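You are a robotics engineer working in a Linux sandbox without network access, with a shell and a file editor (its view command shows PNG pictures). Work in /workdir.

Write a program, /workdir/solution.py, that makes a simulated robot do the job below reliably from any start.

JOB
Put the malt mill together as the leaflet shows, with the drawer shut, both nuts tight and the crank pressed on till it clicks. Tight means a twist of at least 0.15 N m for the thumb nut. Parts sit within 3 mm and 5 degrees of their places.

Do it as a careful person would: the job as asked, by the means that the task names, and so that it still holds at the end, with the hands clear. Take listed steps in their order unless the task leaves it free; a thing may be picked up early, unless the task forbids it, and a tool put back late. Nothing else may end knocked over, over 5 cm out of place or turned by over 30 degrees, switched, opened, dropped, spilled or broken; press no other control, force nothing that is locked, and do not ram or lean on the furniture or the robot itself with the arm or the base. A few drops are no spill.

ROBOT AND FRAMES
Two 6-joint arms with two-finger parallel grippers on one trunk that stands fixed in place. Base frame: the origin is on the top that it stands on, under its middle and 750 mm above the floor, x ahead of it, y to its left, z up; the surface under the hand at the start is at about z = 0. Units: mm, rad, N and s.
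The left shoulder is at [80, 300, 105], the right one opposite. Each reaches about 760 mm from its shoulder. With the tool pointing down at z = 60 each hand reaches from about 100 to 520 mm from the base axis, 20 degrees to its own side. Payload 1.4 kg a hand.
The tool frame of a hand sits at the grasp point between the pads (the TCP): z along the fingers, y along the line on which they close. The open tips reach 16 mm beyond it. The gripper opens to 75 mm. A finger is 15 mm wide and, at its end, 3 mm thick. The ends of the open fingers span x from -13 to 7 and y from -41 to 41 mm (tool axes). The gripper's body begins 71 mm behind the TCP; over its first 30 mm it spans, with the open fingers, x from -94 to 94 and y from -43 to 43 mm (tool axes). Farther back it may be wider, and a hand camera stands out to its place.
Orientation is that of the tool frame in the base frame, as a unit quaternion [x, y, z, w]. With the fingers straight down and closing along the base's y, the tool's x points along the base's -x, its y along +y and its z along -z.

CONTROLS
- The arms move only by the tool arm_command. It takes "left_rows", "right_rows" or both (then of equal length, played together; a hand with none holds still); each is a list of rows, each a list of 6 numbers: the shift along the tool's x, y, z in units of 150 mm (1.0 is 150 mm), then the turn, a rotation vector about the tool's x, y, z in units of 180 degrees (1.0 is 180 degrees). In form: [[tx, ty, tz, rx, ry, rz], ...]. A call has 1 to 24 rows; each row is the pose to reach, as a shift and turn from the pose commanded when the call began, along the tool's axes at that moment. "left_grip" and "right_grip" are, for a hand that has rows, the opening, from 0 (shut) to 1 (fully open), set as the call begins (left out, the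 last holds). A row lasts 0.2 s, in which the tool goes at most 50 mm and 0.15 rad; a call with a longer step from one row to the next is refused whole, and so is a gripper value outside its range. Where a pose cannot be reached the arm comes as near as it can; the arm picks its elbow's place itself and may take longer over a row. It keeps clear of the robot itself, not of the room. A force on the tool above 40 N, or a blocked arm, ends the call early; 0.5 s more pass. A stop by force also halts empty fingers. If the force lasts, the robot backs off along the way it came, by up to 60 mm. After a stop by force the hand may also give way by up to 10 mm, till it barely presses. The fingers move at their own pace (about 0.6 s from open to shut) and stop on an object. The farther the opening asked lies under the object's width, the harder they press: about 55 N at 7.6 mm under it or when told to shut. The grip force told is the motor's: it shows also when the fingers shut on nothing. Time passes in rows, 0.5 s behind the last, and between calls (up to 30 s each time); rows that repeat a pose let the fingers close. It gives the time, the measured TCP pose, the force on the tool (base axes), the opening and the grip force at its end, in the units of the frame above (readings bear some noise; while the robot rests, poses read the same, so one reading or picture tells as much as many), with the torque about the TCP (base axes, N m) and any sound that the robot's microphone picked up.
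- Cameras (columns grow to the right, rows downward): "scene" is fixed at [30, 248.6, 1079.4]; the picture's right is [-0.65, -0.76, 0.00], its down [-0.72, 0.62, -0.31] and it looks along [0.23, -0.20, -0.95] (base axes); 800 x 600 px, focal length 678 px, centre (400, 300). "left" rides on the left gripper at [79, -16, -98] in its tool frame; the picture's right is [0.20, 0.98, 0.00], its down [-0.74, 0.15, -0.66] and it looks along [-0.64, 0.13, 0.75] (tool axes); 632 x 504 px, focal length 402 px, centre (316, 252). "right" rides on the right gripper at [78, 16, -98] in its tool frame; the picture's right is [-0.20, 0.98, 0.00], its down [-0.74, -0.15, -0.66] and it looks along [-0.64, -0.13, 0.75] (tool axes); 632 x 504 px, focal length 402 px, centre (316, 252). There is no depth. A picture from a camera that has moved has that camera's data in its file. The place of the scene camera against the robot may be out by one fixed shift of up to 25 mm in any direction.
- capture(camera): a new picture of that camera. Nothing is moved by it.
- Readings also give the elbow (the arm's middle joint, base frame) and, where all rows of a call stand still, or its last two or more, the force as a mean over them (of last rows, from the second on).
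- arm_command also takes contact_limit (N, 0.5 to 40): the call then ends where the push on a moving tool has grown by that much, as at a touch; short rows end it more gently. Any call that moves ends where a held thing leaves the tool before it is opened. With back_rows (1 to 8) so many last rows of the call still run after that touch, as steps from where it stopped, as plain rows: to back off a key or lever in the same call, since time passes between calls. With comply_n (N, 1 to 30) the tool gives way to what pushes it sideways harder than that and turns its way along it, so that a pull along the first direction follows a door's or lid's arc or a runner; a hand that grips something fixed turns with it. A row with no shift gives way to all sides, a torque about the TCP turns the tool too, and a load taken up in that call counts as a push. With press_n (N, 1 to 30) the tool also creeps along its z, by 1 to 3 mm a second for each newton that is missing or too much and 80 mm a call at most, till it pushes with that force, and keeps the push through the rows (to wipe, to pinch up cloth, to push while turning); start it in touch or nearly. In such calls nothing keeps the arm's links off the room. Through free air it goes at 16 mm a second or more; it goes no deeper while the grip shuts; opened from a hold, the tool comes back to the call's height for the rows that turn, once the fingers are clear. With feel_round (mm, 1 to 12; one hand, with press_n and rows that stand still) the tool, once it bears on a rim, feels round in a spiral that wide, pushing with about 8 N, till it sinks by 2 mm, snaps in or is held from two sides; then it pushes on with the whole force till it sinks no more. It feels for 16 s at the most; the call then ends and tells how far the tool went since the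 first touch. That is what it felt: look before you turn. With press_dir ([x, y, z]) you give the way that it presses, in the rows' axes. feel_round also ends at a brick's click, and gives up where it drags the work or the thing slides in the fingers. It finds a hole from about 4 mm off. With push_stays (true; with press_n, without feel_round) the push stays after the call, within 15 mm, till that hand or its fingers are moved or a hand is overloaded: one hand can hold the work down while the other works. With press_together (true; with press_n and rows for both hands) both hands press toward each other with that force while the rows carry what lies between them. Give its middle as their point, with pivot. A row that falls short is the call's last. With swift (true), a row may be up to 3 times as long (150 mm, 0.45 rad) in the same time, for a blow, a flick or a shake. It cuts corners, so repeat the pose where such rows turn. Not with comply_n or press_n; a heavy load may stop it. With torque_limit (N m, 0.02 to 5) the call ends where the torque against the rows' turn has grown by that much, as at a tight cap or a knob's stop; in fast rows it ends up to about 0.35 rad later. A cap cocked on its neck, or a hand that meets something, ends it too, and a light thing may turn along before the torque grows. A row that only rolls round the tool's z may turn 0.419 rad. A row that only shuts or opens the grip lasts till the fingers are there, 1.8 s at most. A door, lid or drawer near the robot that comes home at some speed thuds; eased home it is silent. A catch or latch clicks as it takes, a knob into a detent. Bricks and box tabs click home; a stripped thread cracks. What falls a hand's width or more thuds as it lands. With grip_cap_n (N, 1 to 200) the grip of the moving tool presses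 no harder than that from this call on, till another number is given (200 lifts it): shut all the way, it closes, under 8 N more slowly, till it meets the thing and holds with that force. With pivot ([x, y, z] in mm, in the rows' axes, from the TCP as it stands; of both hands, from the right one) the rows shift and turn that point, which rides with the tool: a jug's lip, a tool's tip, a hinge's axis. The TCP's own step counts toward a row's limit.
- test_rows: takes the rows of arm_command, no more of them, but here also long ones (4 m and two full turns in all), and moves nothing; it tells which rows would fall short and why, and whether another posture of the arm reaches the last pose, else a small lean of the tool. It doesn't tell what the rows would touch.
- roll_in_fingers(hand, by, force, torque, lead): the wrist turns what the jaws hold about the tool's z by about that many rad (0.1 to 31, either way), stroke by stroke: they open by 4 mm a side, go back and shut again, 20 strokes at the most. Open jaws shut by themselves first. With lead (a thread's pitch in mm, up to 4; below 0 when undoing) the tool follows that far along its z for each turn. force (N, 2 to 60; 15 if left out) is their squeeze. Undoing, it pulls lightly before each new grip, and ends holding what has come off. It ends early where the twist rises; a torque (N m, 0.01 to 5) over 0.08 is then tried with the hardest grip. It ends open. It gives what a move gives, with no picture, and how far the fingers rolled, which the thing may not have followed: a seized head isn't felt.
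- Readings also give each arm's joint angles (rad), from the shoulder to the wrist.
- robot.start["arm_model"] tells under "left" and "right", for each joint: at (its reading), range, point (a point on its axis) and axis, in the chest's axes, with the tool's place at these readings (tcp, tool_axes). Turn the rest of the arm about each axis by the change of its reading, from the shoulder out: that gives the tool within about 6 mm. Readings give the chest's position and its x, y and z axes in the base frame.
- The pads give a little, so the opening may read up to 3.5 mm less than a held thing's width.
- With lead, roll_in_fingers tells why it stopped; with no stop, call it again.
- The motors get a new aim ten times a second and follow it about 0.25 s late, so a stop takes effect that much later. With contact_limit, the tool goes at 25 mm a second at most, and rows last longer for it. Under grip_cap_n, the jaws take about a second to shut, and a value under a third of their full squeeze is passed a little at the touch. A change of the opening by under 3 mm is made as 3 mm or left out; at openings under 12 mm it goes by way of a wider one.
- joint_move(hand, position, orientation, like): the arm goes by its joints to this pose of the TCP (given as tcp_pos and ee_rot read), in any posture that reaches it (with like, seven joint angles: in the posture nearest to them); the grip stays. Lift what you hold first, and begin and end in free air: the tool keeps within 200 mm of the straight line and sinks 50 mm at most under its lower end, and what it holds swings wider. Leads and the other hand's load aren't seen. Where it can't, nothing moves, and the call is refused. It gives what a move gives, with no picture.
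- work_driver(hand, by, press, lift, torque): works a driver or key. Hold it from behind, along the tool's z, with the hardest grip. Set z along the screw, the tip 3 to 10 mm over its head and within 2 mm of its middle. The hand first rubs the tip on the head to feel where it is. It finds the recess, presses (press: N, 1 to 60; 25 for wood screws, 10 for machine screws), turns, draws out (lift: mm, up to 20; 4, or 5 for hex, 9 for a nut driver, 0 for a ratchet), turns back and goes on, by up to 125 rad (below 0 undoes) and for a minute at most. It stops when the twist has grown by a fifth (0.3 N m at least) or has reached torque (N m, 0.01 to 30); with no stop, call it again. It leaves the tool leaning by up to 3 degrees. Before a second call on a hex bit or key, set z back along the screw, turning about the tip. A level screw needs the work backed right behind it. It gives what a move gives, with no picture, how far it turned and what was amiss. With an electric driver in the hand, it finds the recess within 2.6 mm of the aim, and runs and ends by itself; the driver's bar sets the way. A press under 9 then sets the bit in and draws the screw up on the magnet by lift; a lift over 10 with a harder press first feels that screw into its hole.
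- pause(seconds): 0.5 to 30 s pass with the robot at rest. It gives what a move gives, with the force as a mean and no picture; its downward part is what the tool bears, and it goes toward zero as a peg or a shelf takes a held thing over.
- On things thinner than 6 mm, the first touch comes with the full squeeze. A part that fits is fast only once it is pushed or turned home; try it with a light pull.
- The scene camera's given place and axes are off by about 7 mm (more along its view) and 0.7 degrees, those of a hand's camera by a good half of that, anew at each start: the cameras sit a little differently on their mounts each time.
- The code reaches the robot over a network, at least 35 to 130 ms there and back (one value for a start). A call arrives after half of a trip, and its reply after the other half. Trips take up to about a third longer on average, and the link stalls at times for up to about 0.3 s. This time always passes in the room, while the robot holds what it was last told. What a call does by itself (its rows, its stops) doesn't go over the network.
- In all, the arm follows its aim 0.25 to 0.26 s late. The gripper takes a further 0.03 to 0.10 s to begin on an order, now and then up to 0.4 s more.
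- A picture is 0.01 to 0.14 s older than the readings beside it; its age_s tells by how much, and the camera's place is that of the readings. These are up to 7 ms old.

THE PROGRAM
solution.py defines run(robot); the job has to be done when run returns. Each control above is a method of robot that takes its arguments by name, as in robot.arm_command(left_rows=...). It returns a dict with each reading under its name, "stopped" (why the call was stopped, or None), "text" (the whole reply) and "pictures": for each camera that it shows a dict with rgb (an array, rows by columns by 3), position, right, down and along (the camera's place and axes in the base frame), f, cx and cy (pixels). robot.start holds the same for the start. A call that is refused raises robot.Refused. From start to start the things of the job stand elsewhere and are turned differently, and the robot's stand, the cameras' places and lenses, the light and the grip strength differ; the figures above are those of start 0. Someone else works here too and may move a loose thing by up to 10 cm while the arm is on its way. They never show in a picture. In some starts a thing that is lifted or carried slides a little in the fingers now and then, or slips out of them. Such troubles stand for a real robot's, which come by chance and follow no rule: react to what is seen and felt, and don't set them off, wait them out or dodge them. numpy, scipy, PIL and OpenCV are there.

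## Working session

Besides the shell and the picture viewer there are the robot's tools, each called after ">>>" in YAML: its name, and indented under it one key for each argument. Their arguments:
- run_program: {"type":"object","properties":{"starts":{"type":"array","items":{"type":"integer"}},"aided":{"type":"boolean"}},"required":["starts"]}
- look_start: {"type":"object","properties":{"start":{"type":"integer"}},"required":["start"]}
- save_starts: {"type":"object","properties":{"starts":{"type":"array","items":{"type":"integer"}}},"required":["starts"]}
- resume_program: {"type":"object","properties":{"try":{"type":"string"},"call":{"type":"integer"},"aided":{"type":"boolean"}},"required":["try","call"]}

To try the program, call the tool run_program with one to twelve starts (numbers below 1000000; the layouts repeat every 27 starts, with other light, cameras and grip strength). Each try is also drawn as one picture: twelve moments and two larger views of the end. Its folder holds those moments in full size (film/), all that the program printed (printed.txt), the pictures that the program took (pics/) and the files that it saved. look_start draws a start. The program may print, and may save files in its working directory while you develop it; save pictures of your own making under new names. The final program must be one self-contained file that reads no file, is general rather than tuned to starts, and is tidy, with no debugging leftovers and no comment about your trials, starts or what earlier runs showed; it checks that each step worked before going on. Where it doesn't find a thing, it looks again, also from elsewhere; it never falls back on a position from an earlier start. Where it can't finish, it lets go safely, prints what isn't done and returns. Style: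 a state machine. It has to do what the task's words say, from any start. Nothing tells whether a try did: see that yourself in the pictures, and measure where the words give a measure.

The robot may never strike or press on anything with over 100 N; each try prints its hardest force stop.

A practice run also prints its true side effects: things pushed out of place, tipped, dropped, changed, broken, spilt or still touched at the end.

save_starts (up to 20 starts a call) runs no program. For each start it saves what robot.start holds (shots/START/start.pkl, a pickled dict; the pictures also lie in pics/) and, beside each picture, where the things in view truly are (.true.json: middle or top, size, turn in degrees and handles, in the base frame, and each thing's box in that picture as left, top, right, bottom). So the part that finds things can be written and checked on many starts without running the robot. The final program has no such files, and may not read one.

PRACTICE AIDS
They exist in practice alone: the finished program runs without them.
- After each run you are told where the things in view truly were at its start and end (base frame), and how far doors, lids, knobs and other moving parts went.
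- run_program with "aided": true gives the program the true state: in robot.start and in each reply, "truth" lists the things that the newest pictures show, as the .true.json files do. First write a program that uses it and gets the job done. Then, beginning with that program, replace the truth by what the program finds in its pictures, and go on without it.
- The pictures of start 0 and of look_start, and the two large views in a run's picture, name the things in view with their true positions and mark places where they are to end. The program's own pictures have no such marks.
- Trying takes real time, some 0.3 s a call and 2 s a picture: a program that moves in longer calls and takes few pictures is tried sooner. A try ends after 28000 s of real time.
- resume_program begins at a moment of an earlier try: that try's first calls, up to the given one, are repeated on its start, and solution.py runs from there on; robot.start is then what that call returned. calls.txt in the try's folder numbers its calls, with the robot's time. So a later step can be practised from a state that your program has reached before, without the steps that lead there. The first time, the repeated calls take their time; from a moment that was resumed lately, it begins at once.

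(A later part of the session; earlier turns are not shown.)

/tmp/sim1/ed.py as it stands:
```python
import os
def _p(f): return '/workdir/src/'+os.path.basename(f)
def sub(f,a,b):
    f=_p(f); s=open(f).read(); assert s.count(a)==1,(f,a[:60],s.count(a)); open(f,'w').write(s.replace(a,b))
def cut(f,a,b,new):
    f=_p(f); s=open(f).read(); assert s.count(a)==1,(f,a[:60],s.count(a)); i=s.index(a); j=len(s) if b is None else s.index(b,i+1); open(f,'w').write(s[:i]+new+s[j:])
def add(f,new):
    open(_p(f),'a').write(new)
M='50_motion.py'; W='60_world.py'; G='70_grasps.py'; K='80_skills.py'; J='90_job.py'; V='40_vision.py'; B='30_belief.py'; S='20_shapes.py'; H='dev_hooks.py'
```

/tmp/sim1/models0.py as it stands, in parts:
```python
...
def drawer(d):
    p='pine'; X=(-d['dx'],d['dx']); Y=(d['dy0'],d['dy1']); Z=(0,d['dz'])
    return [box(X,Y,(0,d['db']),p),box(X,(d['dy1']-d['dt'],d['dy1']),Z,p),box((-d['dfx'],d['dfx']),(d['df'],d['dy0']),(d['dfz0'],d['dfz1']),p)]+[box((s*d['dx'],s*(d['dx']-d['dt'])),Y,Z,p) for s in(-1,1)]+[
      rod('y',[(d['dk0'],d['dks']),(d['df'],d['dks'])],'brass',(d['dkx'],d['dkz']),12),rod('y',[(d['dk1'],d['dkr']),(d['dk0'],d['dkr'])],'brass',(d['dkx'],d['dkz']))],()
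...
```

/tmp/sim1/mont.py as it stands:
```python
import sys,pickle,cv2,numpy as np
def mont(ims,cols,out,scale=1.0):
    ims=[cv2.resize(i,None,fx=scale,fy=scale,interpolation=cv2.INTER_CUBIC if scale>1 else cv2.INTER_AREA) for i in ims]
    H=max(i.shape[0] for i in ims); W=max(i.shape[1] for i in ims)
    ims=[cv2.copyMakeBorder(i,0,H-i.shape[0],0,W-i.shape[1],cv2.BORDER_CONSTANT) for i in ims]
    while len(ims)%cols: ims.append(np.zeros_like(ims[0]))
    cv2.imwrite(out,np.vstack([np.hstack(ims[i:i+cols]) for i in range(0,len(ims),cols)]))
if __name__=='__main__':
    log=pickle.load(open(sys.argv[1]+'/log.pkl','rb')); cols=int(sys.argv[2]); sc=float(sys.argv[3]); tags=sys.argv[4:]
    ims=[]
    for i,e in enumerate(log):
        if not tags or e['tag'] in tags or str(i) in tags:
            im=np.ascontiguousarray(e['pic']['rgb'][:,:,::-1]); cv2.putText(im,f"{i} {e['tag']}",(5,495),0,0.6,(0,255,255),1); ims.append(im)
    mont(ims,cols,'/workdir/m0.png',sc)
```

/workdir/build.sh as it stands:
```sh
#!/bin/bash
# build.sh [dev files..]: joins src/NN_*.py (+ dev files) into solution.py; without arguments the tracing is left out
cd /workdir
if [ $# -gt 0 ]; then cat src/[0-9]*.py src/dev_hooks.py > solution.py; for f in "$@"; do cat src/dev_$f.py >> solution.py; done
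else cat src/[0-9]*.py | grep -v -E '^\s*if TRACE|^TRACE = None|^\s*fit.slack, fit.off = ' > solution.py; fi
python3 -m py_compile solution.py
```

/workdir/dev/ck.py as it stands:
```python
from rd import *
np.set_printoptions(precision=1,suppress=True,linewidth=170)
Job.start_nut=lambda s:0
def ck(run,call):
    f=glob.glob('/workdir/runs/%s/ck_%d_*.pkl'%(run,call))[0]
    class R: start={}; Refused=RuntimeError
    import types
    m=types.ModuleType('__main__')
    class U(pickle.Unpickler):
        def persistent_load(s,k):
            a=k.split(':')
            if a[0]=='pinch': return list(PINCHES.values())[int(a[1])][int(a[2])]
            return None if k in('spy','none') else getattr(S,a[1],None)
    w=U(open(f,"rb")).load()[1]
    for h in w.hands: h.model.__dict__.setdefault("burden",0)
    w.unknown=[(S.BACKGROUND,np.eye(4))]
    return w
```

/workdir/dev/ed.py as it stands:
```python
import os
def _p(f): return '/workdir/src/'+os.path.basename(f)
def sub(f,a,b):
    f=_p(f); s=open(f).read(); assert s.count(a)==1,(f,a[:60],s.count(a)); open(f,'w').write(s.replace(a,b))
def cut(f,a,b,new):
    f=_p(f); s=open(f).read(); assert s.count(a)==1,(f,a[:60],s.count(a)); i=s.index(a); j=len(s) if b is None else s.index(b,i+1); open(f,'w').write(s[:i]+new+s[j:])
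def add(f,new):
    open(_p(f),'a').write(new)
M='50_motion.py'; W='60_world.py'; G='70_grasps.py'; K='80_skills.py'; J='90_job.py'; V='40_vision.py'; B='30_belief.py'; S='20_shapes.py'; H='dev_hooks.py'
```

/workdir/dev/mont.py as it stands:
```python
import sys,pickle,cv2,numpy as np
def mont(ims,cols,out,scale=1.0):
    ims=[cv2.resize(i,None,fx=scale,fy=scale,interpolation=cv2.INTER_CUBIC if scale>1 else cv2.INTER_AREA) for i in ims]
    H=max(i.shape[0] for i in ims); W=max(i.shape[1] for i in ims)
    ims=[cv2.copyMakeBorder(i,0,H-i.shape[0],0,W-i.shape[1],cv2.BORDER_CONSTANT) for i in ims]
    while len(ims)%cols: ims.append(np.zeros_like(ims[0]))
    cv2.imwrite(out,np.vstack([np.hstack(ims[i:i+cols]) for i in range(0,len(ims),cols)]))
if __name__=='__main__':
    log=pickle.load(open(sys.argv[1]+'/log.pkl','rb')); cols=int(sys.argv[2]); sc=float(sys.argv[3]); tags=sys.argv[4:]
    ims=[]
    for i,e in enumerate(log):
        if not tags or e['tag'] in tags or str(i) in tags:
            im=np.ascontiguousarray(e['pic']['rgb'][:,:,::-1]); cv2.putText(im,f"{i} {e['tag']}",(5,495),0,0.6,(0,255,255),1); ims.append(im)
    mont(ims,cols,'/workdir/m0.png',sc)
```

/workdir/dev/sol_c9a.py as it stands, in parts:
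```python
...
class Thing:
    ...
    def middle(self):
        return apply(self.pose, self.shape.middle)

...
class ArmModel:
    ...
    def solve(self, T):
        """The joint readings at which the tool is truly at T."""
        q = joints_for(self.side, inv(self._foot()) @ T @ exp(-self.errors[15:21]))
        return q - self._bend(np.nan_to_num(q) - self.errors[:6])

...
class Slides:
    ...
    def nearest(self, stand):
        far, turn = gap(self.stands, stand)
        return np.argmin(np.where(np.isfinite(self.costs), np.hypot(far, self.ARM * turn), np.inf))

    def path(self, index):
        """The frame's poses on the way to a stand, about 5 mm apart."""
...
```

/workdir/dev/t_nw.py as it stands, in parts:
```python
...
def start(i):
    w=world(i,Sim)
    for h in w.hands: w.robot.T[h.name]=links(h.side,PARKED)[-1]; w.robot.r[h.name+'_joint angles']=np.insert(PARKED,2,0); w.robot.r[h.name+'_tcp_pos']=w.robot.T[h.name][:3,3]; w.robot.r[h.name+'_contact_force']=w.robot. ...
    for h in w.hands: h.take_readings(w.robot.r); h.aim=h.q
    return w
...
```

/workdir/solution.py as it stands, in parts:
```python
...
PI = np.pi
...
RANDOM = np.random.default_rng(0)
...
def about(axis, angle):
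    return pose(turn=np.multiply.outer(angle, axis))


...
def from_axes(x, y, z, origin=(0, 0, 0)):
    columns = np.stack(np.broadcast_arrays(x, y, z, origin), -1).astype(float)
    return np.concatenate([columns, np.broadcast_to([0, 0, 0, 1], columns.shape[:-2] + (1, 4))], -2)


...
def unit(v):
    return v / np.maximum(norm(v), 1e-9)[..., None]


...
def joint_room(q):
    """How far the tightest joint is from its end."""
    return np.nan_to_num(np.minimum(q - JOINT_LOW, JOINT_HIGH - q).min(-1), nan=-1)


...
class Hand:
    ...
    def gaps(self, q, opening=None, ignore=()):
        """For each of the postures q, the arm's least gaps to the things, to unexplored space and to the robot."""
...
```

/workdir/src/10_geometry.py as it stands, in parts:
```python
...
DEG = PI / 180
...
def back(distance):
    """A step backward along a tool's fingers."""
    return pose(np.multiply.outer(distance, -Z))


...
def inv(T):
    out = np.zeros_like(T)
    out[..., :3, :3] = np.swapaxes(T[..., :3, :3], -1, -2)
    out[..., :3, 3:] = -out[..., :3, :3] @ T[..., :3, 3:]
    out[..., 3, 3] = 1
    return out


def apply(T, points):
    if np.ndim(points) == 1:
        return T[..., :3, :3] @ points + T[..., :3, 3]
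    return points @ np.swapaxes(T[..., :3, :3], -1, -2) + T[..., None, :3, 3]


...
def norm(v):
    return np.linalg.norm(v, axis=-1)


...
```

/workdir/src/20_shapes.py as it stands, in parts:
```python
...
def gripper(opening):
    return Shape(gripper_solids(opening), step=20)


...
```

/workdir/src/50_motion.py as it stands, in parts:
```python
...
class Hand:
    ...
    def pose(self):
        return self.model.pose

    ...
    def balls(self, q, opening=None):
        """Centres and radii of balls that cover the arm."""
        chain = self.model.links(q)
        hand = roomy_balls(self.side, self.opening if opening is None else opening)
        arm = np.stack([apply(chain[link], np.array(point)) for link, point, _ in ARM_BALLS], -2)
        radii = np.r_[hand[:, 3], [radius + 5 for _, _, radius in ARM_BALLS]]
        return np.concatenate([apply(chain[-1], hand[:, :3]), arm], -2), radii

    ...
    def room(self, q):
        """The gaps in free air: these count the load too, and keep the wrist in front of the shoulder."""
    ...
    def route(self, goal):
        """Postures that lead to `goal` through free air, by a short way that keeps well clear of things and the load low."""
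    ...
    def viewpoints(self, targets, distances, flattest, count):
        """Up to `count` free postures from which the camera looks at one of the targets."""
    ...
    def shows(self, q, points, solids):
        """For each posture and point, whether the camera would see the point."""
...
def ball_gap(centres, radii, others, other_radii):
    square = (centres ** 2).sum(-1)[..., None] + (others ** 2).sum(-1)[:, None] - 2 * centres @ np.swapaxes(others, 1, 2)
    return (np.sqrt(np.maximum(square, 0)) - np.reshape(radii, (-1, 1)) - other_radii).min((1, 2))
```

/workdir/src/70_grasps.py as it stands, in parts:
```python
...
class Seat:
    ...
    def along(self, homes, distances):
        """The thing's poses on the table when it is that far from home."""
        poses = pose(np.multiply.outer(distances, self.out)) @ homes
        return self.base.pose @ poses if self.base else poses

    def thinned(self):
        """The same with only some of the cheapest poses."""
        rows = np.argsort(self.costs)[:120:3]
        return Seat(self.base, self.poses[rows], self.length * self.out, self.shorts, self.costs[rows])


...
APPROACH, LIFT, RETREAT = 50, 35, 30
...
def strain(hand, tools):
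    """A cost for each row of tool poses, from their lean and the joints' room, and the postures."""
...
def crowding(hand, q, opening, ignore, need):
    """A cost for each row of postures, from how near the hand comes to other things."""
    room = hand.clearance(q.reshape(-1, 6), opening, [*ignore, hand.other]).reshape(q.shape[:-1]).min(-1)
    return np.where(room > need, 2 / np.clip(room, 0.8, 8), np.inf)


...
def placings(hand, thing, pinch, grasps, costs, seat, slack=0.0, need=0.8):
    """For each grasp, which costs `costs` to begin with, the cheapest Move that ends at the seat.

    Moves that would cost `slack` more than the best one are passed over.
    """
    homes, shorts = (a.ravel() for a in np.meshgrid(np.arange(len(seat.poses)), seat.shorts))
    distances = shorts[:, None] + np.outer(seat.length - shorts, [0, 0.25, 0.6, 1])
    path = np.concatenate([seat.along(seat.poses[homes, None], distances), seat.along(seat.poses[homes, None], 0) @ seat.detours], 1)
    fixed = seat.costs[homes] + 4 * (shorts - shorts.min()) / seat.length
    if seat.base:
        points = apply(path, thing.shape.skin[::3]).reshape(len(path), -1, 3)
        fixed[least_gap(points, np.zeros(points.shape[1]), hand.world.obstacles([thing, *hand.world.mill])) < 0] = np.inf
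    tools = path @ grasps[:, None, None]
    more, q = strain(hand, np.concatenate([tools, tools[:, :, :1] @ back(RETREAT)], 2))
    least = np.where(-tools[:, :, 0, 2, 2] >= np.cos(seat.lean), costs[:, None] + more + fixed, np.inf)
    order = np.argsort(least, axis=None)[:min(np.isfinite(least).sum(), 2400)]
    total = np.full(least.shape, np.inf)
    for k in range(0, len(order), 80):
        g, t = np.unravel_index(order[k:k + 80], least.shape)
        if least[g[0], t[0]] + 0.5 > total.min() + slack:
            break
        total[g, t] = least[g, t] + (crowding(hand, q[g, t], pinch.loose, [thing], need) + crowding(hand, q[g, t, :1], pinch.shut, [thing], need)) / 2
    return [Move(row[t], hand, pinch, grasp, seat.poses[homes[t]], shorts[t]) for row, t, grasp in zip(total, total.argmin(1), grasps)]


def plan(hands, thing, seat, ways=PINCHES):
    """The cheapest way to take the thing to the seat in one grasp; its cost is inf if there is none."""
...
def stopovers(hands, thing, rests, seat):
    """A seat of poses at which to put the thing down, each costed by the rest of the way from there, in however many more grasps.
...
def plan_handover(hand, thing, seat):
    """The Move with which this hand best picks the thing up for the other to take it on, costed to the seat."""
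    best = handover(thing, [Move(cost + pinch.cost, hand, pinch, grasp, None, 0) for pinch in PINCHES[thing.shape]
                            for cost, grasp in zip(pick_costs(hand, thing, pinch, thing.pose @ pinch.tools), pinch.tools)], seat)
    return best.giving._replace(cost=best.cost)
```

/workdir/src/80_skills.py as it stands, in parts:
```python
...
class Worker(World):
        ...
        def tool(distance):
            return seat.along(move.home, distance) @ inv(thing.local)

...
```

>>> run_program:
  starts: [130,127,128,121,122]

```text
start 130: the program ran to its end; ended at 1487 s after 895 calls; force stops 0; side effects: none; picture: runs/059_start130/film.png
truly, at the start (base frame, mm): malt mill frame middle [383.0, 87.0, 77.0], turned -42.0 degrees; short roller middle [257.0, -177.0, 30.0], turned -90.0 degrees; drive roller middle [279.0, -242.0, 30.0], turned -90.0 degrees; bearing cap middle [422.0, -75.0, 25.0], turned 45.0 degrees; bearing cap middle [432.0, -165.0, 28.0], turned -90.0 degrees; mill hopper middle [438.0, 289.0, 80.0], turned 18.0 degrees; hopper lid middle [454.0, 503.0, 36.0], turned 25.0 degrees; grist drawer middle [254.0, 418.0, 36.0], turned -101.0 degrees; thumb nut middle [238.0, -43.0, 10.0], turned 176.0 degrees; thumb nut middle [339.0, -111.0, 16.0], turned -62.0 degrees; mill crank middle [433.0, -254.0, 19.0], turned 0.0 degrees; hopper board middle [344.0, 389.0, 9.0], turned -90.0 degrees; roller board middle [342.0, -184.0, 20.0], turned -90.0 degrees; malt mill leaflet middle [658.0, 116.0, 133.0], turned -90.0 degrees
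truly, at the end (base frame, mm): malt mill frame middle [212.0, 57.0, 77.0], turned -14.0 degrees; bearing cap middle [264.0, 44.0, 130.0], turned 166.0 degrees; bearing cap middle [161.0, 70.0, 130.0], turned -14.0 degrees; mill hopper middle [212.0, 56.0, 160.0], turned -14.0 degrees; hopper lid middle [212.0, 57.0, 243.0], turned -104.0 degrees; grist drawer middle [206.0, 35.0, 38.0], turned -14.0 degrees; thumb nut middle [161.0, 70.0, 154.0], turned -80.0 degrees; mill crank middle [335.0, 9.0, 71.0], turned 78.0 degrees; hopper board middle [344.0, 389.0, 9.0], turned -90.0 degrees; roller board middle [342.0, -184.0, 20.0], turned -90.0 degrees
a bearing cap: the cap 1 has to be taken another way
a thumb nut: no way is found to take the nut 2 to its place
The mill is put together.

start 127: the program did not end by itself; ended at 1132 s after 662 calls; force stops 0; side effects: none; picture: runs/059_start127/film.png
truly, at the start (base frame, mm): malt mill frame middle [361.0, -4.0, 77.0], turned -93.0 degrees; short roller middle [265.0, -267.0, 30.0], turned -90.0 degrees; drive roller middle [288.0, -332.0, 30.0], turned -90.0 degrees; bearing cap middle [424.0, -236.0, 28.0], turned 179.0 degrees; bearing cap middle [243.0, -392.0, 19.0], turned -90.0 degrees; mill hopper middle [447.0, 223.0, 80.0], turned -89.0 degrees; hopper lid middle [482.0, 457.0, 29.0], turned -83.0 degrees; grist drawer middle [289.0, 289.0, 36.0], turned 179.0 degrees; thumb nut middle [308.0, -220.0, 16.0], turned 179.0 degrees; mill crank middle [442.0, -344.0, 19.0], turned 0.0 degrees; roller board middle [350.0, -275.0, 20.0], turned -90.0 degrees; hopper board middle [365.0, 297.0, 9.0], turned -89.0 degrees; malt mill leaflet middle [648.0, -13.0, 133.0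], turned -89.0 degrees
truly, at the end (base frame, mm): malt mill frame middle [219.0, -9.0, 77.0], turned -26.0 degrees; short roller middle [227.0, 6.0, 108.0], turned -116.0 degrees; drive roller middle [232.0, -34.0, 108.0], turned -116.0 degrees; bearing cap middle [172.0, 14.0, 130.0], turned 154.0 degrees; bearing cap middle [268.0, -33.0, 130.0], turned 154.0 degrees; mill hopper middle [447.0, 223.0, 80.0], turned -89.0 degrees; hopper lid middle [482.0, 457.0, 29.0], turned -83.0 degrees; grist drawer middle [209.0, -31.0, 38.0], turned -27.0 degrees; thumb nut middle [367.0, -202.0, 16.0], turned -81.0 degrees; thumb nut middle [172.0, 14.0, 154.0], turned -41.0 degrees; mill crank middle [441.0, -344.0, 19.0], turned 0.0 degrees; roller board middle [350.0, -275.0, 20.0], turned -90.0 degrees; malt mill leaflet middle [648.0, -13.0, 133.0], turned -89.0 degrees; hopper board middle [365.0, 297.0, 9.0], turned -89.0 degrees
the drawer: the drawer does not go in
the short roller: the short roller has to be taken another way
the short roller: the short roller has to be taken another way
a thumb nut: the nut 1 slipped out of the fingers

start 128: the program ran to its end; ended at 1539 s after 931 calls; force stops 0; side effects: none; picture: runs/059_start128/film.png
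truly, at the start (base frame, mm): malt mill frame middle [297.0, -18.0, 77.0], turned -130.0 degrees; short roller middle [214.0, -268.0, 30.0], turned -91.0 degrees; drive roller middle [236.0, -333.0, 30.0], turned -91.0 degrees; bearing cap middle [431.0, -167.0, 20.0], turned -1.0 degrees; bearing cap middle [389.0, -258.0, 28.0], turned -91.0 degrees; mill hopper middle [382.0, 223.0, 80.0], turned -86.0 degrees; hopper lid middle [365.0, 400.0, 36.0], turned 88.0 degrees; grist drawer middle [214.0, 194.0, 36.0], turned 15.0 degrees; thumb nut middle [176.0, -141.0, 10.0], turned 4.0 degrees; thumb nut middle [304.0, -179.0, 16.0], turned 53.0 degrees; mill crank middle [389.0, -347.0, 19.0], turned -1.0 degrees; hopper board middle [297.0, 292.0, 9.0], turned -86.0 degrees; roller board middle [299.0, -277.0, 20.0], turned -91.0 degrees; malt mill leaflet middle [588.0, 45.0, 133.0], turned -90.0 degrees
truly, at the end (base frame, mm): malt mill frame middle [239.0, -17.0, 77.0], turned -24.0 degrees; bearing cap middle [192.0, 4.0, 130.0], turned -24.0 degrees; mill hopper middle [240.0, -17.0, 160.0], turned 156.0 degrees; hopper lid middle [239.0, -18.0, 243.0], turned -24.0 degrees; grist drawer middle [230.0, -38.0, 38.0], turned -24.0 degrees; thumb nut middle [191.0, 5.0, 154.0], turned 99.0 degrees; mill crank middle [352.0, -85.0, 71.0], turned 67.0 degrees; hopper board middle [297.0, 292.0, 9.0], turned -86.0 degrees; roller board middle [299.0, -277.0, 20.0], turned -91.0 degrees
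a thumb nut: the nut 2 has to be taken another way
The mill is put together.

start 121: the program ran to its end; ended at 1584 s after 971 calls; force stops 0; side effects: none; picture: runs/059_start121/film.png
truly, at the start (base frame, mm): malt mill frame middle [284.0, 56.0, 77.0], turned -55.0 degrees; short roller middle [265.0, -217.0, 30.0], turned -90.0 degrees; drive roller middle [288.0, -282.0, 30.0], turned -90.0 degrees; bearing cap middle [440.0, -150.0, 28.0], turned -90.0 degrees; bearing cap middle [366.0, -96.0, 16.0], turned -96.0 degrees; mill hopper middle [430.0, 265.0, 80.0], turned -90.0 degrees; hopper lid middle [467.0, 505.0, 28.0], turned 3.0 degrees; grist drawer middle [252.0, 367.0, 36.0], turned 63.0 degrees; thumb nut middle [438.0, -90.0, 10.0], turned -179.0 degrees; thumb nut middle [339.0, -150.0, 16.0], turned 44.0 degrees; mill crank middle [442.0, -294.0, 19.0], turned 0.0 degrees; hopper board middle [350.0, 340.0, 9.0], turned -90.0 degrees; roller board middle [350.0, -225.0, 20.0], turned -90.0 degrees; malt mill leaflet middle [635.0, 163.0, 133.0], turned -90.0 degrees
truly, at the end (base frame, mm): malt mill frame middle [207.0, 11.0, 77.0], turned -17.0 degrees; bearing cap middle [156.0, 27.0, 130.0], turned -17.0 degrees; bearing cap middle [258.0, -4.0, 130.0], turned -17.0 degrees; mill hopper middle [207.0, 11.0, 160.0], turned 163.0 degrees; hopper lid middle [207.0, 11.0, 243.0], turned -107.0 degrees; thumb nut middle [157.0, 26.0, 154.0], turned 121.0 degrees; hopper board middle [350.0, 340.0, 9.0], turned -90.0 degrees; roller board middle [350.0, -225.0, 20.0], turned -90.0 degrees
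The mill is put together.

start 122: the program ran to its end; ended at 1715 s after 1017 calls; force stops 0; side effects: none; picture: runs/059_start122/film.png
truly, at the start (base frame, mm): malt mill frame middle [410.0, -7.0, 77.0], turned -57.0 degrees; short roller middle [265.0, -267.0, 30.0], turned -90.0 degrees; drive roller middle [288.0, -332.0, 30.0], turned -90.0 degrees; bearing cap middle [380.0, -204.0, 24.0], turned -116.0 degrees; bearing cap middle [511.0, -262.0, 20.0], turned -104.0 degrees; mill hopper middle [440.0, 200.0, 80.0], turned -87.0 degrees; hopper lid middle [514.0, 389.0, 30.0], turned -150.0 degrees; grist drawer middle [264.0, 222.0, 36.0], turned 157.0 degrees; thumb nut middle [216.0, -220.0, 16.0], turned -4.0 degrees; thumb nut middle [253.0, -190.0, 16.0], turned 26.0 degrees; mill crank middle [442.0, -344.0, 19.0], turned 0.0 degrees; roller board middle [350.0, -275.0, 20.0], turned -90.0 degrees; hopper board middle [356.0, 271.0, 9.0], turned -87.0 degrees; malt mill leaflet middle [637.0, 6.0, 133.0], turned -93.0 degrees
truly, at the end (base frame, mm): malt mill frame middle [217.0, -11.0, 77.0], turned -11.0 degrees; bearing cap middle [165.0, -1.0, 130.0], turned -11.0 degrees; bearing cap middle [269.0, -21.0, 130.0], turned -10.0 degrees; mill hopper middle [217.0, -12.0, 160.0], turned 169.0 degrees; hopper lid middle [217.0, -12.0, 243.0], turned 169.0 degrees; thumb nut middle [165.0, -1.0, 154.0], turned 125.0 degrees; hopper board middle [356.0, 271.0, 9.0], turned -87.0 degrees; roller board middle [350.0, -275.0, 20.0], turned -90.0 degrees
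the drawer: the frame is not where it was
the drawer: the frame is not where it was
The mill is put together.
```

```bash
cd /workdir; cp solution.py keep/sol_059.py; tar czf keep/src_059.tgz src; ls runs/059_start127 | grep -v -E "^v[0-9]|^ck_" ; tail -25 runs/059_start127/log.txt | cut -c1-200; tail -5 runs/059_start127/calls.txt | cut -c1-250; tail -8 runs/059_start127/printed.txt | cut -c1-200; dmesg 2>/dev/null | tail -5; free -m
```

```text
calls.txt
film
film.png
log.txt
pics
printed.txt
solution.py
    see 585 r roller board q 0.29 a 76 slack 2.0 [-0.6 -0.7  0.1 -0.   0.1  0. ] 
    see 585 r nut 1 q 0.55 a 64 slack 4.0 [ 0.5 -0.5  1.2  0.4 -2.   0. ] 
   regrasp inf stopover 11.1 passing inf [ 271.7 -458.3   10.4] [ 1.  0. -0.]
      left 4.8 off [-0.4 -0.8  0. ] 0.7 lag [ 0.5  1.7 -4.4] F [2. 2. 8.]
    see 606 r nut 1 q 0.62 a 64 slack 2.6 [-0.3  0.1 -2.   0.4 -1.6 -0. ] 
== CK fetch a thumb nut call 607 t 1025 real 1671
   fetch nut 1 6.6 right [10.2 -0.   6.6] lean 24 stopover
    see 613 r nut 1 q 0.37 a 76 slack 2.0 [-0.2  0.3 -1.1  0.2  0.1 -0. ] 
    see 619 r nut 1 q 0.35 a 61 slack 2.5 [ 0.2 -0.4  0.1  0.7 -0.3 -0. ] 
   regrasp inf stopover 6.0 passing inf [ 270.9 -458.4    9.9] [0.8 0.  0.6]
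    see 622 r nut 1 q 0.38 a 60 slack 1.4 [ 0.1 -0.   0.1  0.   0.4 -0. ] 
      left 3.6 off [0.1 0.2 0. ] 0.3 lag [ 0.  -0.3 -3.7] F [-1.  1. 13.]
    see 630 r nut 1 q 0.46 a 69 slack 2.6 [ 0.4  1.7  0.   0.3  2.8 -0. ] 
== CK fetch a thumb nut call 631 t 1079 real 1760
   fetch nut 1 1.5 right [ 6.7 -0.  11.1] lean 11 4.5
  ! 645 stopped in row 6 (right hand): the held thing left the tool; the commanded pose is now the measured one {}
a thumb nut: the nut 1 slipped out of the fingers
    see 652 r frame q 0.40 a 62 slack 2.5 [-3.  -1.   2.5 -0.   0.4  0.2] 
   find nut 1 [0.33, 0.33, 0.32] [ 377. -201.   16.] [-0.  0. -1.] 202
    see 661 r roller board q 0.47 a 310 slack 2.5 [-1.4 -1.8 -2.1 -0.4  0.4  0.2] 
    see 661 r roller board q 0.49 a 310 slack 2.4 [-1.1  2.   1.3  0.2  0.4 -0.2] 
    see 661 r roller board q 0.39 a 115 slack 1.9 [-0.6  0.5 -1.7 -0.2  0.1  0.1] 
    see 661 r drawer q 0.00 a 0 slack 4.3 [0. 0. 0. 0. 0. 0.] BAD
   find nut 1 [0.34, 0.36, 0.36] [ 377. -200.   16.] [-0.  0. -1.] 337
== CK fetch a thumb nut call 662 t 1132 real 1826
658 1124.8 s arm_command
659 1124.8 s capture
660 1128.7 s arm_command
661 1128.7 s capture
662 1132.2 s pause
the drawer: the drawer does not go in
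the short roller: the short roller has to be taken another way
the short roller: the short roller has to be taken another way
a thumb nut: the nut 1 slipped out of the fingers
               total        used        free      shared  buff/cache   available
Mem:            3984         388        3562          13         277        3595
Swap:              0           0           0
```

```bash
cd /workdir/dev; export OMP_NUM_THREADS=1 OPENBLAS_NUM_THREADS=1; cat > t_127.py <<'EOF'
from cs import *
import resource,time,tracemalloc
def rss(): return resource.getrusage(resource.RUSAGE_SELF).ru_maxrss//1024
print('rss',rss())
w=ck('059_start127',662); w.robot=R0(None); w.robot.calls=0
print(w.task.parts[0].name,[ (t.middle.round(),t.pose[2,:3]) for t in w.task.parts])
th=w.task.parts[0]; seat=w.task.seat
tracemalloc.start()
def step(n,f):
    t0=time.time(); tracemalloc.reset_peak(); r=f(); print(n,'%.1fs'%(time.time()-t0),'peak MB',tracemalloc.get_traced_memory()[1]>>20,'rss',rss(),getattr(r,'cost',''),flush=True); return r
step('plan',lambda:S.plan(w.hands,th,seat))
rests=step('stopovers',lambda:S.stopovers(w.hands,th,w.rests(th),seat))
step('plan rests',lambda:S.plan(w.hands,th,rests))
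for h in w.hands: step('handover',lambda:S.plan_handover(h,th,seat))
for h in w.hands: step('handover thin',lambda:S.plan_handover(h,th,rests.thinned()))
EOF
timeout 500 python3 t_127.py 2>&1 | cut -c1-200
```

```text
rss 198
nut 1 [(array([ 374., -199.,   15.]), array([-0.,  0., -1.]))]
plan 2.5s peak MB 97 rss 204 inf
stopovers 4.2s peak MB 63 rss 204 
plan rests 5.5s peak MB 2129 rss 2230 14.314744395853317
handover 4.6s peak MB 644 rss 2230 inf
handover 6.2s peak MB 644 rss 2230 inf
handover thin 8.2s peak MB 893 rss 2230 inf
handover thin 9.4s peak MB 893 rss 2230 inf
```

```bash
cd /workdir/dev; export OMP_NUM_THREADS=1 OPENBLAS_NUM_THREADS=1; cat > e120.py <<'EOF'
from ed import *
cut(G,"    tools = path @ grasps[:, None, None]\n","    order = np.argsort(least, axis=None)","""
    def postures(g, t):
        tools = path[t] @ grasps[g, None]
        costs, q = strain(hand, np.concatenate([tools, tools[:, :1] @ back(RETREAT)], 1))
        return np.where(-tools[:, 0, 2, 2] >= np.cos(seat.lean), costs, np.inf), q

    least = np.add.outer(costs, fixed)
    for pairs in np.array_split(np.argwhere(np.isfinite(least)), least.size // 8000 + 1):
        if len(pairs):
            least[*pairs.T] += postures(*pairs.T)[0]
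""")
sub(G,"""        total[g, t] = least[g, t] + (crowding(hand, q[g, t], pinch.loose, [thing], need) + crowding(hand, q[g, t, :1], pinch.shut, [thing], need)) / 2
""","""        q = postures(g, t)[1]
        total[g, t] = least[g, t] + (crowding(hand, q, pinch.loose, [thing], need) + crowding(hand, q[:, :1], pinch.shut, [thing], need)) / 2
""")
EOF
python3 e120.py; cd ..; ./build.sh 0; cd dev; python3 --version; timeout 500 python3 t_127.py 2>&1 | cut -c1-200; cat det.py | head -30 | cut -c1-200
```

```text
Python 3.13.15
rss 198
nut 1 [(array([ 374., -199.,   15.]), array([-0.,  0., -1.]))]
plan 2.5s peak MB 97 rss 204 inf
stopovers 4.3s peak MB 63 rss 205 
plan rests 3.4s peak MB 83 rss 205 14.314744395853317
handover 4.3s peak MB 94 rss 211 inf
handover 5.4s peak MB 94 rss 211 inf
handover thin 7.6s peak MB 77 rss 211 inf
handover thin 8.2s peak MB 77 rss 211 inf
from tru import *
for r in [RUNS[int(a)] for a in sys.argv[1:]] or RUNS:
    D=load(r); w=S.World(R0(D)); V=views(w,D); TR=truths(D); t0=time.time()
    for h in w.hands: w.learn_mount([v for v in V if v.hand is h][::2])
    for v in V: v.place(); v.overlook([])
    print(r,w.first_sight(V),'%.0fs'%(time.time()-t0),end=' ')
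    if not w.frame.known: continue
    done=w.calibrate(V,[w.frame],((.6,.45),(.45,.4),(.3,.4),(.25,.35)))
    print([sum(v.hand is h for v,_ in done) for h in w.hands],'face %.3f'%w.face_frame(V),'%.0fs'%(time.time()-t0),end=' ')
    w.find(w.leaflet,V,(520,-250),(720,250))
    for t in (w.drawer,w.lid,w.hopper): w.find(t,V)
    w.find(w.boards[0],V,(200,-450),(450,-100)); w.find(w.boards[1],V,(200,100),(450,450))
    done=w.calibrate(V,[w.drawer,w.lid,w.hopper,*w.boards],((.3,.35),(.15,.3)))
    w.find_rollers(V)
    for t in (w.crank,*w.caps,*w.nuts): w.find(t,V)
    print(len(done),'%.0fs'%(time.time()-t0))
    G=tpose([u for u in TR if 'frame' in u['name']][0])@inv(w.frame.pose); print('   gauge',log(G)*np.repeat([1,57.3],3),end=' ')
    if gap(G,np.eye(4))[1]>1: G=np.eye(4)
    for t in w.things[1:]:
        U=[u for u in TR if SH[u['name']] is t.shape]
        if not t.known: print(t.name,'NONE',t.merits,[u['centre'] for u in U],end='; '); continue
        print(t.name[:1]+t.name[-2:],'%.1f'%min([np.linalg.norm(apply(G,t.middle)-u['centre']) for u in U] or [-1]),t.merits[0],end='; ')
    print()
```

```bash
cd /workdir; sed -n 1,75p runs/059_start127/log.txt | cut -c1-190
```

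```text
   find leaflet [0.41, 0.4, 0.36] [ 669. -118.  134.] [-0.  -0.1  1. ] 788
   find drawer [0.43, 0.28, 0.25] [290. 292.  34.] [0. 0. 1.] 1023
   find lid [0.51, 0.47, 0.44] [483. 463.  28.] [-0.  -0.2  1. ] 936
   find hopper [0.64, 0.64, 0.47] [449. 228.  78.] [0. 0. 1.] 1279
   find roller board [0.29, 0.22, 0.2] [ 357. -270.   19.] [-0. -0.  1.] 1228
   find hopper board [0.43, 0.41, 0.39] [367. 303.   7.] [ 0. -0.  1.] 1289
   find drive roller [0.52, 0.52, 0.51] [ 272. -265.   29.] [0. 0. 1.] 304
   find short roller [0.5, 0.49, 0.48] [ 273. -329.   27.] [-0.  -0.1  1. ] 416
   ends [0.04, 0.01, 0.46, 0.04]
   find crank [0.5, 0.49, 0.39] [ 450. -340.   18.] [-0.  1.  0.] 601
   find cap 1 [0.59, 0.59, 0.59] [ 252. -389.   19.] [ 1. -0.  0.] 426
   find cap 2 [0.58, 0.55, 0.55] [ 431. -231.   29.] [ 0. -0.  1.] 580
   find nut 1 [0.49, 0.48, 0.48] [ 238. -138.   10.] [ 1. -0.  0.] 256
   find nut 2 [0.48, 0.47, 0.36] [ 315. -217.   16.] [ 0.1 -0.   1. ] 155
== CK stand_frame the drawer call 57 t 135 real 253
   stand [356.7  -1.2] -91.84086815813897 from [366.7  -1.2] -91.84086815813897
== CK fetch the drawer call 58 t 146 real 272
   fetch drawer 3.0 left [ 67.7 -36.1  43.8] lean 23 65.0
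    see 63 l drawer q 0.37 a 242 slack 1.5 [-0.6  0.1  0.1 -0.4  0.1  0. ] 
    see 76 l drawer q 0.33 a 184 slack 0.8 [ 0.2 -0.8 -0.   0.   0.1 -0.1] 
    see 78 r frame q 0.00 a 0 slack 3.9 [0. 0. 0. 0. 0. 0.] BAD
    see 78 r drawer q 0.00 a 0 slack 4.2 [0. 0. 0. 0. 0. 0.] BAD
    see 79 l drawer q 0.34 a 185 slack 0.7 [ 0.1 -0.4  0.   0.1  0.  -0.1] 
== CK feed the drawer call 81 t 182 real 325
      left 37.9 [-0.9  0.  -1.6 -6.2 -0.3 -0. ] F [-12.  -3.  11.]
      left 37.9 [-1.2  0.  -2.6 -8.2 -0.5 -0.1] F [-15.   0.  12.]
      left 37.4 [ -1.3   0.   -2.1 -10.2  -0.7  -0.2] F [-17.  -0.  15.]
    see 92 l drawer q 0.28 a 186 slack 0.6 [-0.1  0.3  0.3  0.4  0.1  0.1] 
the drawer: the drawer does not go in
    see 95 l drawer q 0.30 a 186 slack 0.6 [-0.   0.2  0.   0.3 -0.   0.1] 
    see 97 r frame q 0.00 a 0 slack 3.9 [0. 0. 0. 0. 0. 0.] BAD
    see 97 r drawer q 0.00 a 0 slack 4.2 [0. 0. 0. 0. 0. 0.] BAD
    see 98 l drawer q 0.28 a 186 slack 0.6 [ 0.   0.2 -0.   0.2  0.   0.1] 
== CK feed the drawer call 102 t 211 real 377
      left 13.8 [-0.5  0.   0.5 -0.5 -0.1  0.6] F [-1. -2.  3.]
      left 3.5 [-0.9  0.   0.  -0.6 -0.4  0.5] F [-3.  2. -1.]
    see 112 r frame q 0.00 a 0 slack 3.9 [0. 0. 0. 0. 0. 0.] BAD
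    see 112 r drawer q 0.00 a 0 slack 4.8 [0. 0. 0. 0. 0. 0.] BAD
== CK fasten the drawer call 113 t 229 real 408
    see 119 r frame q 0.42 a 212 slack 2.8 [-1.8  3.1  2.8  0.5  0.2  0. ] 
    see 119 r drawer q 0.52 a 177 slack 12.6 [ 0.2  1.8 -1.2  4.6  1.   0.4] 
    see 148 l frame q 0.00 a 0 slack 4.8 [-0.  0.  0.  0.  0.  0.] BAD
    see 148 l drawer q 0.00 a 0 slack 4.9 [-0.  0.  0.  0.  0.  0.] BAD
   check 1 1 [ 0.6 -0.3  1.1  0.7  0.4  0.2]
== CK stand_frame the drive roller call 149 t 272 real 466
   stand [227.2 -11.6] -21.714520862292893 from [367.2  -1.6] -91.7145203571615
   haul right 0.6 [ 53.2 -15.1  97.4] 22 40 40
      drag lag [-0.2 -1.6  1.1] [ 0.2  0.1 -1.6] F [-12.  -0.   0.] [-0.   0.4  1.4] read [14.  1. -1.] [ 0.4  0.2 -1.1] 22.4 
      drag lag [-1.2 -3.   0.6] [-0.8  0.  -2.4] F [-11.  -1.   0.] [-0.   0.3  1.4] read [12.  2. -0.] [-0.1 -0.1 -1. ] 22.9 
      drag lag [-0.3 -3.4  0.5] [-0.4 -0.1 -1.2] F [-10.  -2.  -0.] [-0.   0.3  1.4] read [11.  2. -0.] [ 0.1 -0.1 -0.9] 23.2 
      drag lag [-0.6 -3.   0.3] [-0.7  0.3 -1.4] F [-9. -3.  0.] [-0.1  0.3  1.3] read [12.  3. -1.] [ 0.3  0.3 -1.1] 23.8 
      drag lag [-1.2 -3.3  0.1] [-0.5 -0.3 -1.2] F [-8. -4.  0.] [-0.1  0.3  1.3] read [10.  2. -2.] [ 0.2  0.2 -1.2] 23.9 
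      drag lag [-0.4 -1.3  0.6] [-0.8 -0.  -0.1] F [-8. -4.  0.] [-0.1  0.3  1.3] read [ 8.  3. -1.] [ 0.1  0.  -1.2] 24.1 
      drag lag [2.3 0.7 0.3] [ 0.1 -0.4 -0.5] F [-8. -4.  0.] [-0.1  0.3  1.3] read [12.  4.  0.] [ 0.2  0.2 -1.2] 24.2 
      drag lag [1.  1.6 0.1] [ 0.2 -0.5 -0.1] F [-9. -3.  0.] [-0.1  0.3  1.2] read [10.  3. -1.] [ 0.2  0.4 -1.2] 24.4 
      drag lag [0.7 2.4 0.7] [ 0.3 -0.7  0.8] F [-11.  -3.   0.] [-0.1  0.4  1. ] read [14.  3.  0.] [ 0.2  0.4 -1.1] 24.2 
      drag lag [1.6 2.2 1. ] [ 0.  -0.9  2.1] F [-13.  -2.   0.] [-0.1  0.4  0.7] read [17.  2.  0.] [ 0.1  0.3 -1. ] 23.4 
      drag lag [-0.   2.3  1.1] [ 0.1 -0.7  2.2] F [-13.  -3.   0.] [-0.1  0.4  0.6] read [16.  2.  1.] [ 0.1  0.3 -1. ] 22.9 
      drag lag [2.2 1.8 1.4] [ 0.4 -0.6  0.6] F [-11.  -5.   0.] [-0.2  0.4  1.1] read [16.  5.  0.] [ 0.1  0.3 -1.1] 23.3 
      drag lag [ 1.1 -1.9  1. ] [-0.4 -0.2 -1.2] F [-9. -6. -0.] [-0.2  0.3  1.3] read [13.  7.  0.] [ 0.   0.4 -1.1] 23.4 
    see 181 r frame q 0.48 a 341 slack 8.5 [ 2.9  9.4  0.7  0.5  0.2 -1.1] 
== CK stand_frame the drive roller call 182 t 315 real 536
   haul right 0.5 [-53.2  -3.1  97.4] 23 4 4
      drag lag [-4.2 -2.2  1.6] [-0.5  0.7  0.6] F [-11. -10.   0.] [-0.3  0.3 -0.7] read [12. 10. -1.] [-0.1 -0.1  0.6] 22.0 
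      drag lag [-1.   1.6  1.2] [0.4 0.1 0.5] F [-11. -10.   0.] [-0.3  0.3 -0.7] read [10.  8. -0.] [ 0.1 -0.3  0.5] 22.0 
== CK stand_frame the drive roller call 204 t 341 real 575
    see 205 r drawer q 0.24 a 8 slack 4.2 [ 0.  -1.5 -0.   0.   0.1 -0.2] BAD
    see 206 l frame q 0.00 a 0 slack 5.0 [0. 0. 0. 0. 0. 0.] BAD
    see 206 l drawer q 0.00 a 0 slack 6.6 [0. 0. 0. 0. 0. 0.] BAD
    see 211 r frame q 0.50 a 288 slack 2.3 [-0.8 -2.5 -0.2 -0.2  0.  -0.3] 
    see 220 r frame q 0.58 a 219 slack 2.5 [-2.7 -0.8  3.4 -0.   0.3 -0. ] 
   check 5 4 [ 0.2 -1.9  1.   0.1  0.2 -0.7]
== CK fetch the drive roller call 224 t 390 real 628
   fetch drive roller 1.0 right [-1.4  0.  10.9] lean 7 0.0
    see 228 r roller board q 0.22 a 107 slack 2.3 [-0.2  0.4  0.3  0.2  0.1 -0.2] BAD
```

```bash
cd /workdir/dev; export OMP_NUM_THREADS=1 OPENBLAS_NUM_THREADS=1; cat > t_obs.py <<'EOF'
from cs import *
w=ck('059_start127',81); w.robot=R0(None); w.robot.calls=0
h=w.hands[1]; o=h.other; seat=w.task.seat; move=w.move; spot=seat.along(move.home,seat.length)[:3,3]; print(spot,h.q/DEG,o.q/DEG,o.pose[:3,3])
q=h.viewpoints([spot],np.array([150,430]),70*DEG,800); print(len(q))
avoid=np.array([o.q,o.model.solve(seat.along(move.home,move.short)@inv(w.drawer.local))])
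theirs,radii=o.balls(avoid); theirs,radii=theirs[:,radii>8].reshape(1,-1,3),np.tile(radii[radii>8],2)
mine,mr=h.balls(q); g=S.ball_gap(mine[:,::3],mr[::3],theirs,radii); print(np.sort(g)[::-1][:10],(g>50).sum())
q=q[g>50]
for k in range(min(6,len(q))):
    try: print(len(h.route(q[k])),(q[k]/DEG).round())
    except Exception as e: print(e,(q[k]/DEG).round())
print(h.room(h.q[None]))
EOF
timeout 300 python3 t_obs.py 2>&1 | cut -c1-200; cd ..; grep -n -B12 -A6 "taken another way" runs/059_start127/log.txt | cut -c1-170 | head -50
```

```text
[234.8   3.5   8.1] [-14.1 -26.   83.4  72.   89.9  -0.5] [ 74.4  21.9  92.7  55.6 113.   71.9] [198.2 -62.7  51.1]
4
[61.3 47.3 45.4 38.5] 1
3 [103. -51. 127.  78. 112.  71.]
[[40. 40. 40.]]
78-    see 228 r drive roller q 0.63 a 241 slack 3.9 [ 0.9 -2.2  2.6  0.  -0.4 -0.2] 
79-    see 243 l drive roller q 0.35 a 197 slack 1.4 [-0.   0.1 -0.1  0.  -0.1  0. ] 
80-    see 245 l drive roller q 0.32 a 191 slack 1.5 [ 1.3  0.2 -0.2  0.  -0.1 -0.1] 
81-== CK feed the drive roller call 250 t 427 real 687
82-      left -0.1 off [-0.6  0.1  0. ] 0.1 lag [ 2.2  0.7 -1.3] F [ 0. -4. -3.]
83-    see 269 r drive roller q 0.53 a 138 slack 3.3 [-2.6 -0.1  1.9 -0.   0.8 -0. ] 
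84-    see 270 l drive roller q 0.29 a 101 slack 1.2 [ 1.2  0.3 -1.4  0.  -0.4 -0. ] 
85-   check 1 2 [-1.5 -0.   0.6 -0.   0.4 -0. ]
86-== CK fetch the short roller call 271 t 446 real 718
87-   fetch short roller 2.7 left [-0.   5.5  9.5] lean 30 0.0
88-    see 277 l roller board q 0.26 a 159 slack 2.9 [ 0.8 -3.3 -2.2 -0.2  0.6  0. ] 
89-    see 277 l nut 2 q 0.13 a 11 slack 4.6 [-1.1  2.2 -1.9 -1.1 -1.9  0.1] BAD
90:the short roller: the short roller has to be taken another way
91-== CK fetch the short roller call 279 t 464 real 740
92-   fetch short roller 2.8 left [-0.   5.5  9.5] lean 30 0.0
93-    see 281 l roller board q 0.29 a 159 slack 1.8 [ 0.7 -1.  -0.4  0.   0.2 -0.2] 
94-    see 281 l nut 2 q 0.41 a 4 slack 4.6 [ 0.2  0.   0.1 -0.1  0.5 -0. ] BAD
95:the short roller: the short roller has to be taken another way
96-== CK fetch the short roller call 283 t 470 real 749
97-   fetch short roller 2.7 left [-1.4  5.5  9.4] lean 31 0.0
98-    see 285 l roller board q 0.35 a 167 slack 2.2 [ 0.1 -0.3  0.3  0.2 -0.2 -0.1] 
99-    see 285 l nut 2 q 0.63 a 14 slack 4.6 [ 0.1 -0.4  0.3  0.3  2.3  0. ] 
100-    see 298 l frame q 0.51 a 187 slack 2.3 [-0.7  1.9 -1.9  0.3  0.2  0.4] 
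101-    see 301 r frame q 0.61 a 237 slack 8.6 [-1.6 -1.8 -3.4 -0.4  0.1  0.2] 
```

```bash
cd /workdir; sed -n 12,50p runs/059_start122/log.txt | grep -v "drag lag" | cut -c1-170
```

```text
   find cap 2 [0.63, 0.63, 0.63] [ 515. -256.   21.] [0.  0.2 1. ] 412
   find nut 1 [0.54, 0.54, 0.54] [ 254. -188.   16.] [-0.  -0.1  1. ] 139
   find nut 2 [0.21, 0.2, 0.2] [460. 330.  17.] [1.  0.2 0.1] 205
   find nut 2 [0.34, 0.3, 0.29] [405. 323.  15.] [ 1.  -0.1 -0. ] 118
   find nut 2 [0.27, 0.27, 0.29] [462. 326.  18.] [ 1. -0. -0.] 166
    see 123 l hopper board q 0.26 a 103 slack 1.6 [ 0.5 -0.2  0.1 -0.  -0.1 -0. ] BAD
    see 123 r roller board q 0.29 a 121 slack 3.2 [ 0.   2.   1.8  0.1  0.  -0.1] BAD
   find nut 2 [0.6, 0.6, 0.6] [ 219. -217.   16.] [ 0.  -0.1  1. ] 166
== CK stand_frame the drawer call 124 t 282 real 391
   stand [359.7 -10.7] -85.51470682630281 from [409.7  -0.7] -55.51470722229688
   haul right 0.8 [ 53.2 -15.1  97.4] 22 17 17
    see 149 r frame q 0.53 a 356 slack 8.4 [ 0.2 -2.2  1.4  0.   0.1  0.2] 
== CK stand_frame the drawer call 150 t 329 real 458
== CK fetch the drawer call 151 t 330 real 460
   fetch drawer 3.1 left [67.7 -0.8 43.9] lean 15 65.0
    see 156 l hopper board q 0.29 a 87 slack 2.2 [-0.1  0.3  0.  -0.  -0.1 -0. ] 
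    see 169 l frame q 0.00 a 0 slack 2.8 [0. 0. 0. 0. 0. 0.] BAD
the drawer: the frame is not where it was
    see 177 l frame q 0.00 a 0 slack 2.6 [0. 0. 0. 0. 0. 0.] BAD
the drawer: the frame is not where it was
   find frame [0.56, 0.56, 0.58] [368. -16.  78.] [-0.  0.  1.] 807
   regrasp inf stopover 4.8 passing inf [281.7 341.    8. ] [0. 0. 1.]
    see 196 l drawer q 0.51 a 186 slack 8.3 [ 0.2 -3.2 -0.5 -4.7 -0.1 -0.1] 
      left 5.0 off [-1.1 -0.5  0. ] 0.4 lag [ 1.1  0.6 -5.1] F [ 8.  4. 15.]
== CK fetch the drawer call 206 t 444 real 638
   fetch drawer 1.4 left [ 14.6 -54.2  47. ] lean 8 55.0
    see 229 r frame q 0.00 a 0 slack 5.5 [0. 0. 0. 0. 0. 0.] BAD
    see 229 r drawer q 0.00 a 0 slack 5.4 [0. 0. 0. 0. 0. 0.] BAD
== CK feed the drawer call 233 t 484 real 699
      left 23.1 [-1.  -0.   0.1 -0.8  0.4  0.7] F [-0. -2.  2.]
      left 12.1 [-0.7  0.   0.1 -0.5  0.   0.7] F [-3.  3. -3.]
      left 1.0 [-1.2  0.  -0.1 -0.6  0.1  0.8] F [-2.  4. -2.]
    see 243 r frame q 0.00 a 0 slack 5.4 [-0.  0.  0.  0.  0.  0.] BAD
```

```bash
cd /workdir/dev; export OMP_NUM_THREADS=1 OPENBLAS_NUM_THREADS=1; cat > t_obs.py <<'EOF'
from cs import *
import time
for run,call in (('059_start127',81),('059_start122',233)):
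  w=ck(run,call); w.robot=R0(None); w.robot.calls=0
  h=w.hands[1]; o=h.other; seat=w.task.seat; move=w.move; spot=seat.along(move.home,seat.length)[:3,3]; print(spot)
  for d,lift in (((150,430),0),((350,650),0),((150,430),50),((150,600),50)):
    t0=time.time(); sp=spot+lift*Z
    q=h.viewpoints([sp],np.array(d),70*DEG,800); n=len(q)
    avoid=np.array([o.q,o.model.solve(seat.along(move.home,move.short)@inv(w.drawer.local))])
    theirs,radii=o.balls(avoid); theirs,radii=theirs[:,radii>8].reshape(1,-1,3),np.tile(radii[radii>8],2)
    if not n: print(d,0); continue
    mine,mr=h.balls(q); g=S.ball_gap(mine[:,::3],mr[::3],theirs,radii); q=q[g>50]
    if not len(q): print(d,n,0); continue
    solids=w.solids()+[(S.gripper(round(o.opening)),o.pose)]; out=[]
    for t in (w.frame,w.drawer):
        points=apply(t.pose,t.shape.spots+1.5*t.shape.spot_faces); nearest=np.argsort(norm(points-sp))
        out.append((h.shows(q,points[nearest[:120:4]],solids).mean(1),h.shows(q,points[nearest[::16]],solids).mean(1)))
    wv=np.prod(out,(0,1)); k=wv.argmax()
    print(d,lift,n,len(q),'best',np.round([a[k] for b in out for a in b],2).tolist(),norm(sp-(h.model.tool(q[k])@h.camera.local)[:3,3]).round(),'%.1fs'%(time.time()-t0))
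EOF
timeout 300 python3 t_obs.py 2>&1 | cut -c1-200
```

```text
[234.8   3.5   8.1]
(150, 430) 0 4 1 best [0.07, 0.0, 0.03, 0.27] 427.0 0.4s
(350, 650) 4 0
(150, 430) 50 3 1 best [0.17, 0.09, 0.23, 0.24] 382.0 0.3s
(150, 600) 2 0
[237.2 -26.8   7.9]
(150, 430) 1 0
(350, 650) 0 8 2 best [0.5, 0.18, 0.0, 0.17] 357.0 0.1s
(150, 430) 50 1 1 best [0.27, 0.15, 0.0, 0.2] 423.0 0.3s
(150, 600) 3 0
```

```bash
cd /workdir/dev; export OMP_NUM_THREADS=1 OPENBLAS_NUM_THREADS=1; cat > t_obs2.py <<'EOF'
from cs import *
from solution import RANDOM,about,unit,from_axes,joint_room
w=ck('059_start127',81); w.robot=R0(None); w.robot.calls=0
h=w.hands[1]; seat=w.task.seat; move=w.move; spot=seat.along(move.home,seat.length)[:3,3]
for tilt,dist in (((-20,-8),(150,430)),((-25,20),(150,430)),((-25,20),(150,550))):
    n=20000
    down = np.arccos(RANDOM.uniform(np.cos(70*DEG), 1, n))
    sight = apply(about(Z, RANDOM.uniform(0, 2 * PI, n)) @ about(Y, down), -Z)
    across = unit(np.cross(sight, RANDOM.normal(size=(n, 3))))
    eye = spot - sight * RANDOM.uniform(*dist, (n, 1))
    cameras = from_axes(across, np.cross(sight, across), sight, eye) @ about(X, RANDOM.uniform(*tilt, n) * DEG)
    q = h.model.solve(cameras @ inv(h.camera.local))
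    ok=(joint_room(q) > 0.1); print('reach',ok.sum(), end=' '); ok&=(np.abs(q[:, 4] - PI / 2) < 1.2); print(ok.sum())
    q=q[ok][:800]; r=h.room(q); print((r>(22,18,18)).sum(0),(r>(22,18,18)).all(1).sum(), 'robot gap alone',(h.gaps(q,None,[h.other])[:,2]>18).sum(),'with other',(h.gaps(q)[:,2]>18).sum())
    g=(r>(22,18,18)).all(1); print((q[g][:6]/DEG).round().tolist(), eye[ok][:800][g][:6].round().tolist())
EOF
timeout 300 python3 t_obs2.py 2>&1 | cut -c1-420
```

```text
reach 3069 2867
[325 624   7] 4 robot gap alone 493 with other 7
[[28.0, -57.0, 129.0, 77.0, 64.0, 19.0], [-11.0, -3.0, 126.0, 79.0, 31.0, 102.0], [103.0, -51.0, 127.0, 78.0, 112.0, 71.0], [93.0, -45.0, 121.0, 79.0, 109.0, 58.0]] [[-4.0, -231.0, 233.0], [356.0, -244.0, 266.0], [-66.0, -213.0, 222.0], [-47.0, -203.0, 233.0]]
reach 2791 2594
[308 585   7] 2 robot gap alone 495 with other 7
[[-7.0, -7.0, 126.0, 72.0, 23.0, 97.0], [100.0, -39.0, 115.0, 82.0, 124.0, 56.0]] [[333.0, -230.0, 308.0], [-31.0, -195.0, 231.0]]
reach 1981 1834
[284 577   7] 2 robot gap alone 517 with other 7
[[130.0, -57.0, 126.0, 75.0, 115.0, 111.0], [-19.0, -14.0, 137.0, 82.0, 35.0, 31.0]] [[-114.0, -216.0, 297.0], [173.0, -235.0, 271.0]]
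```

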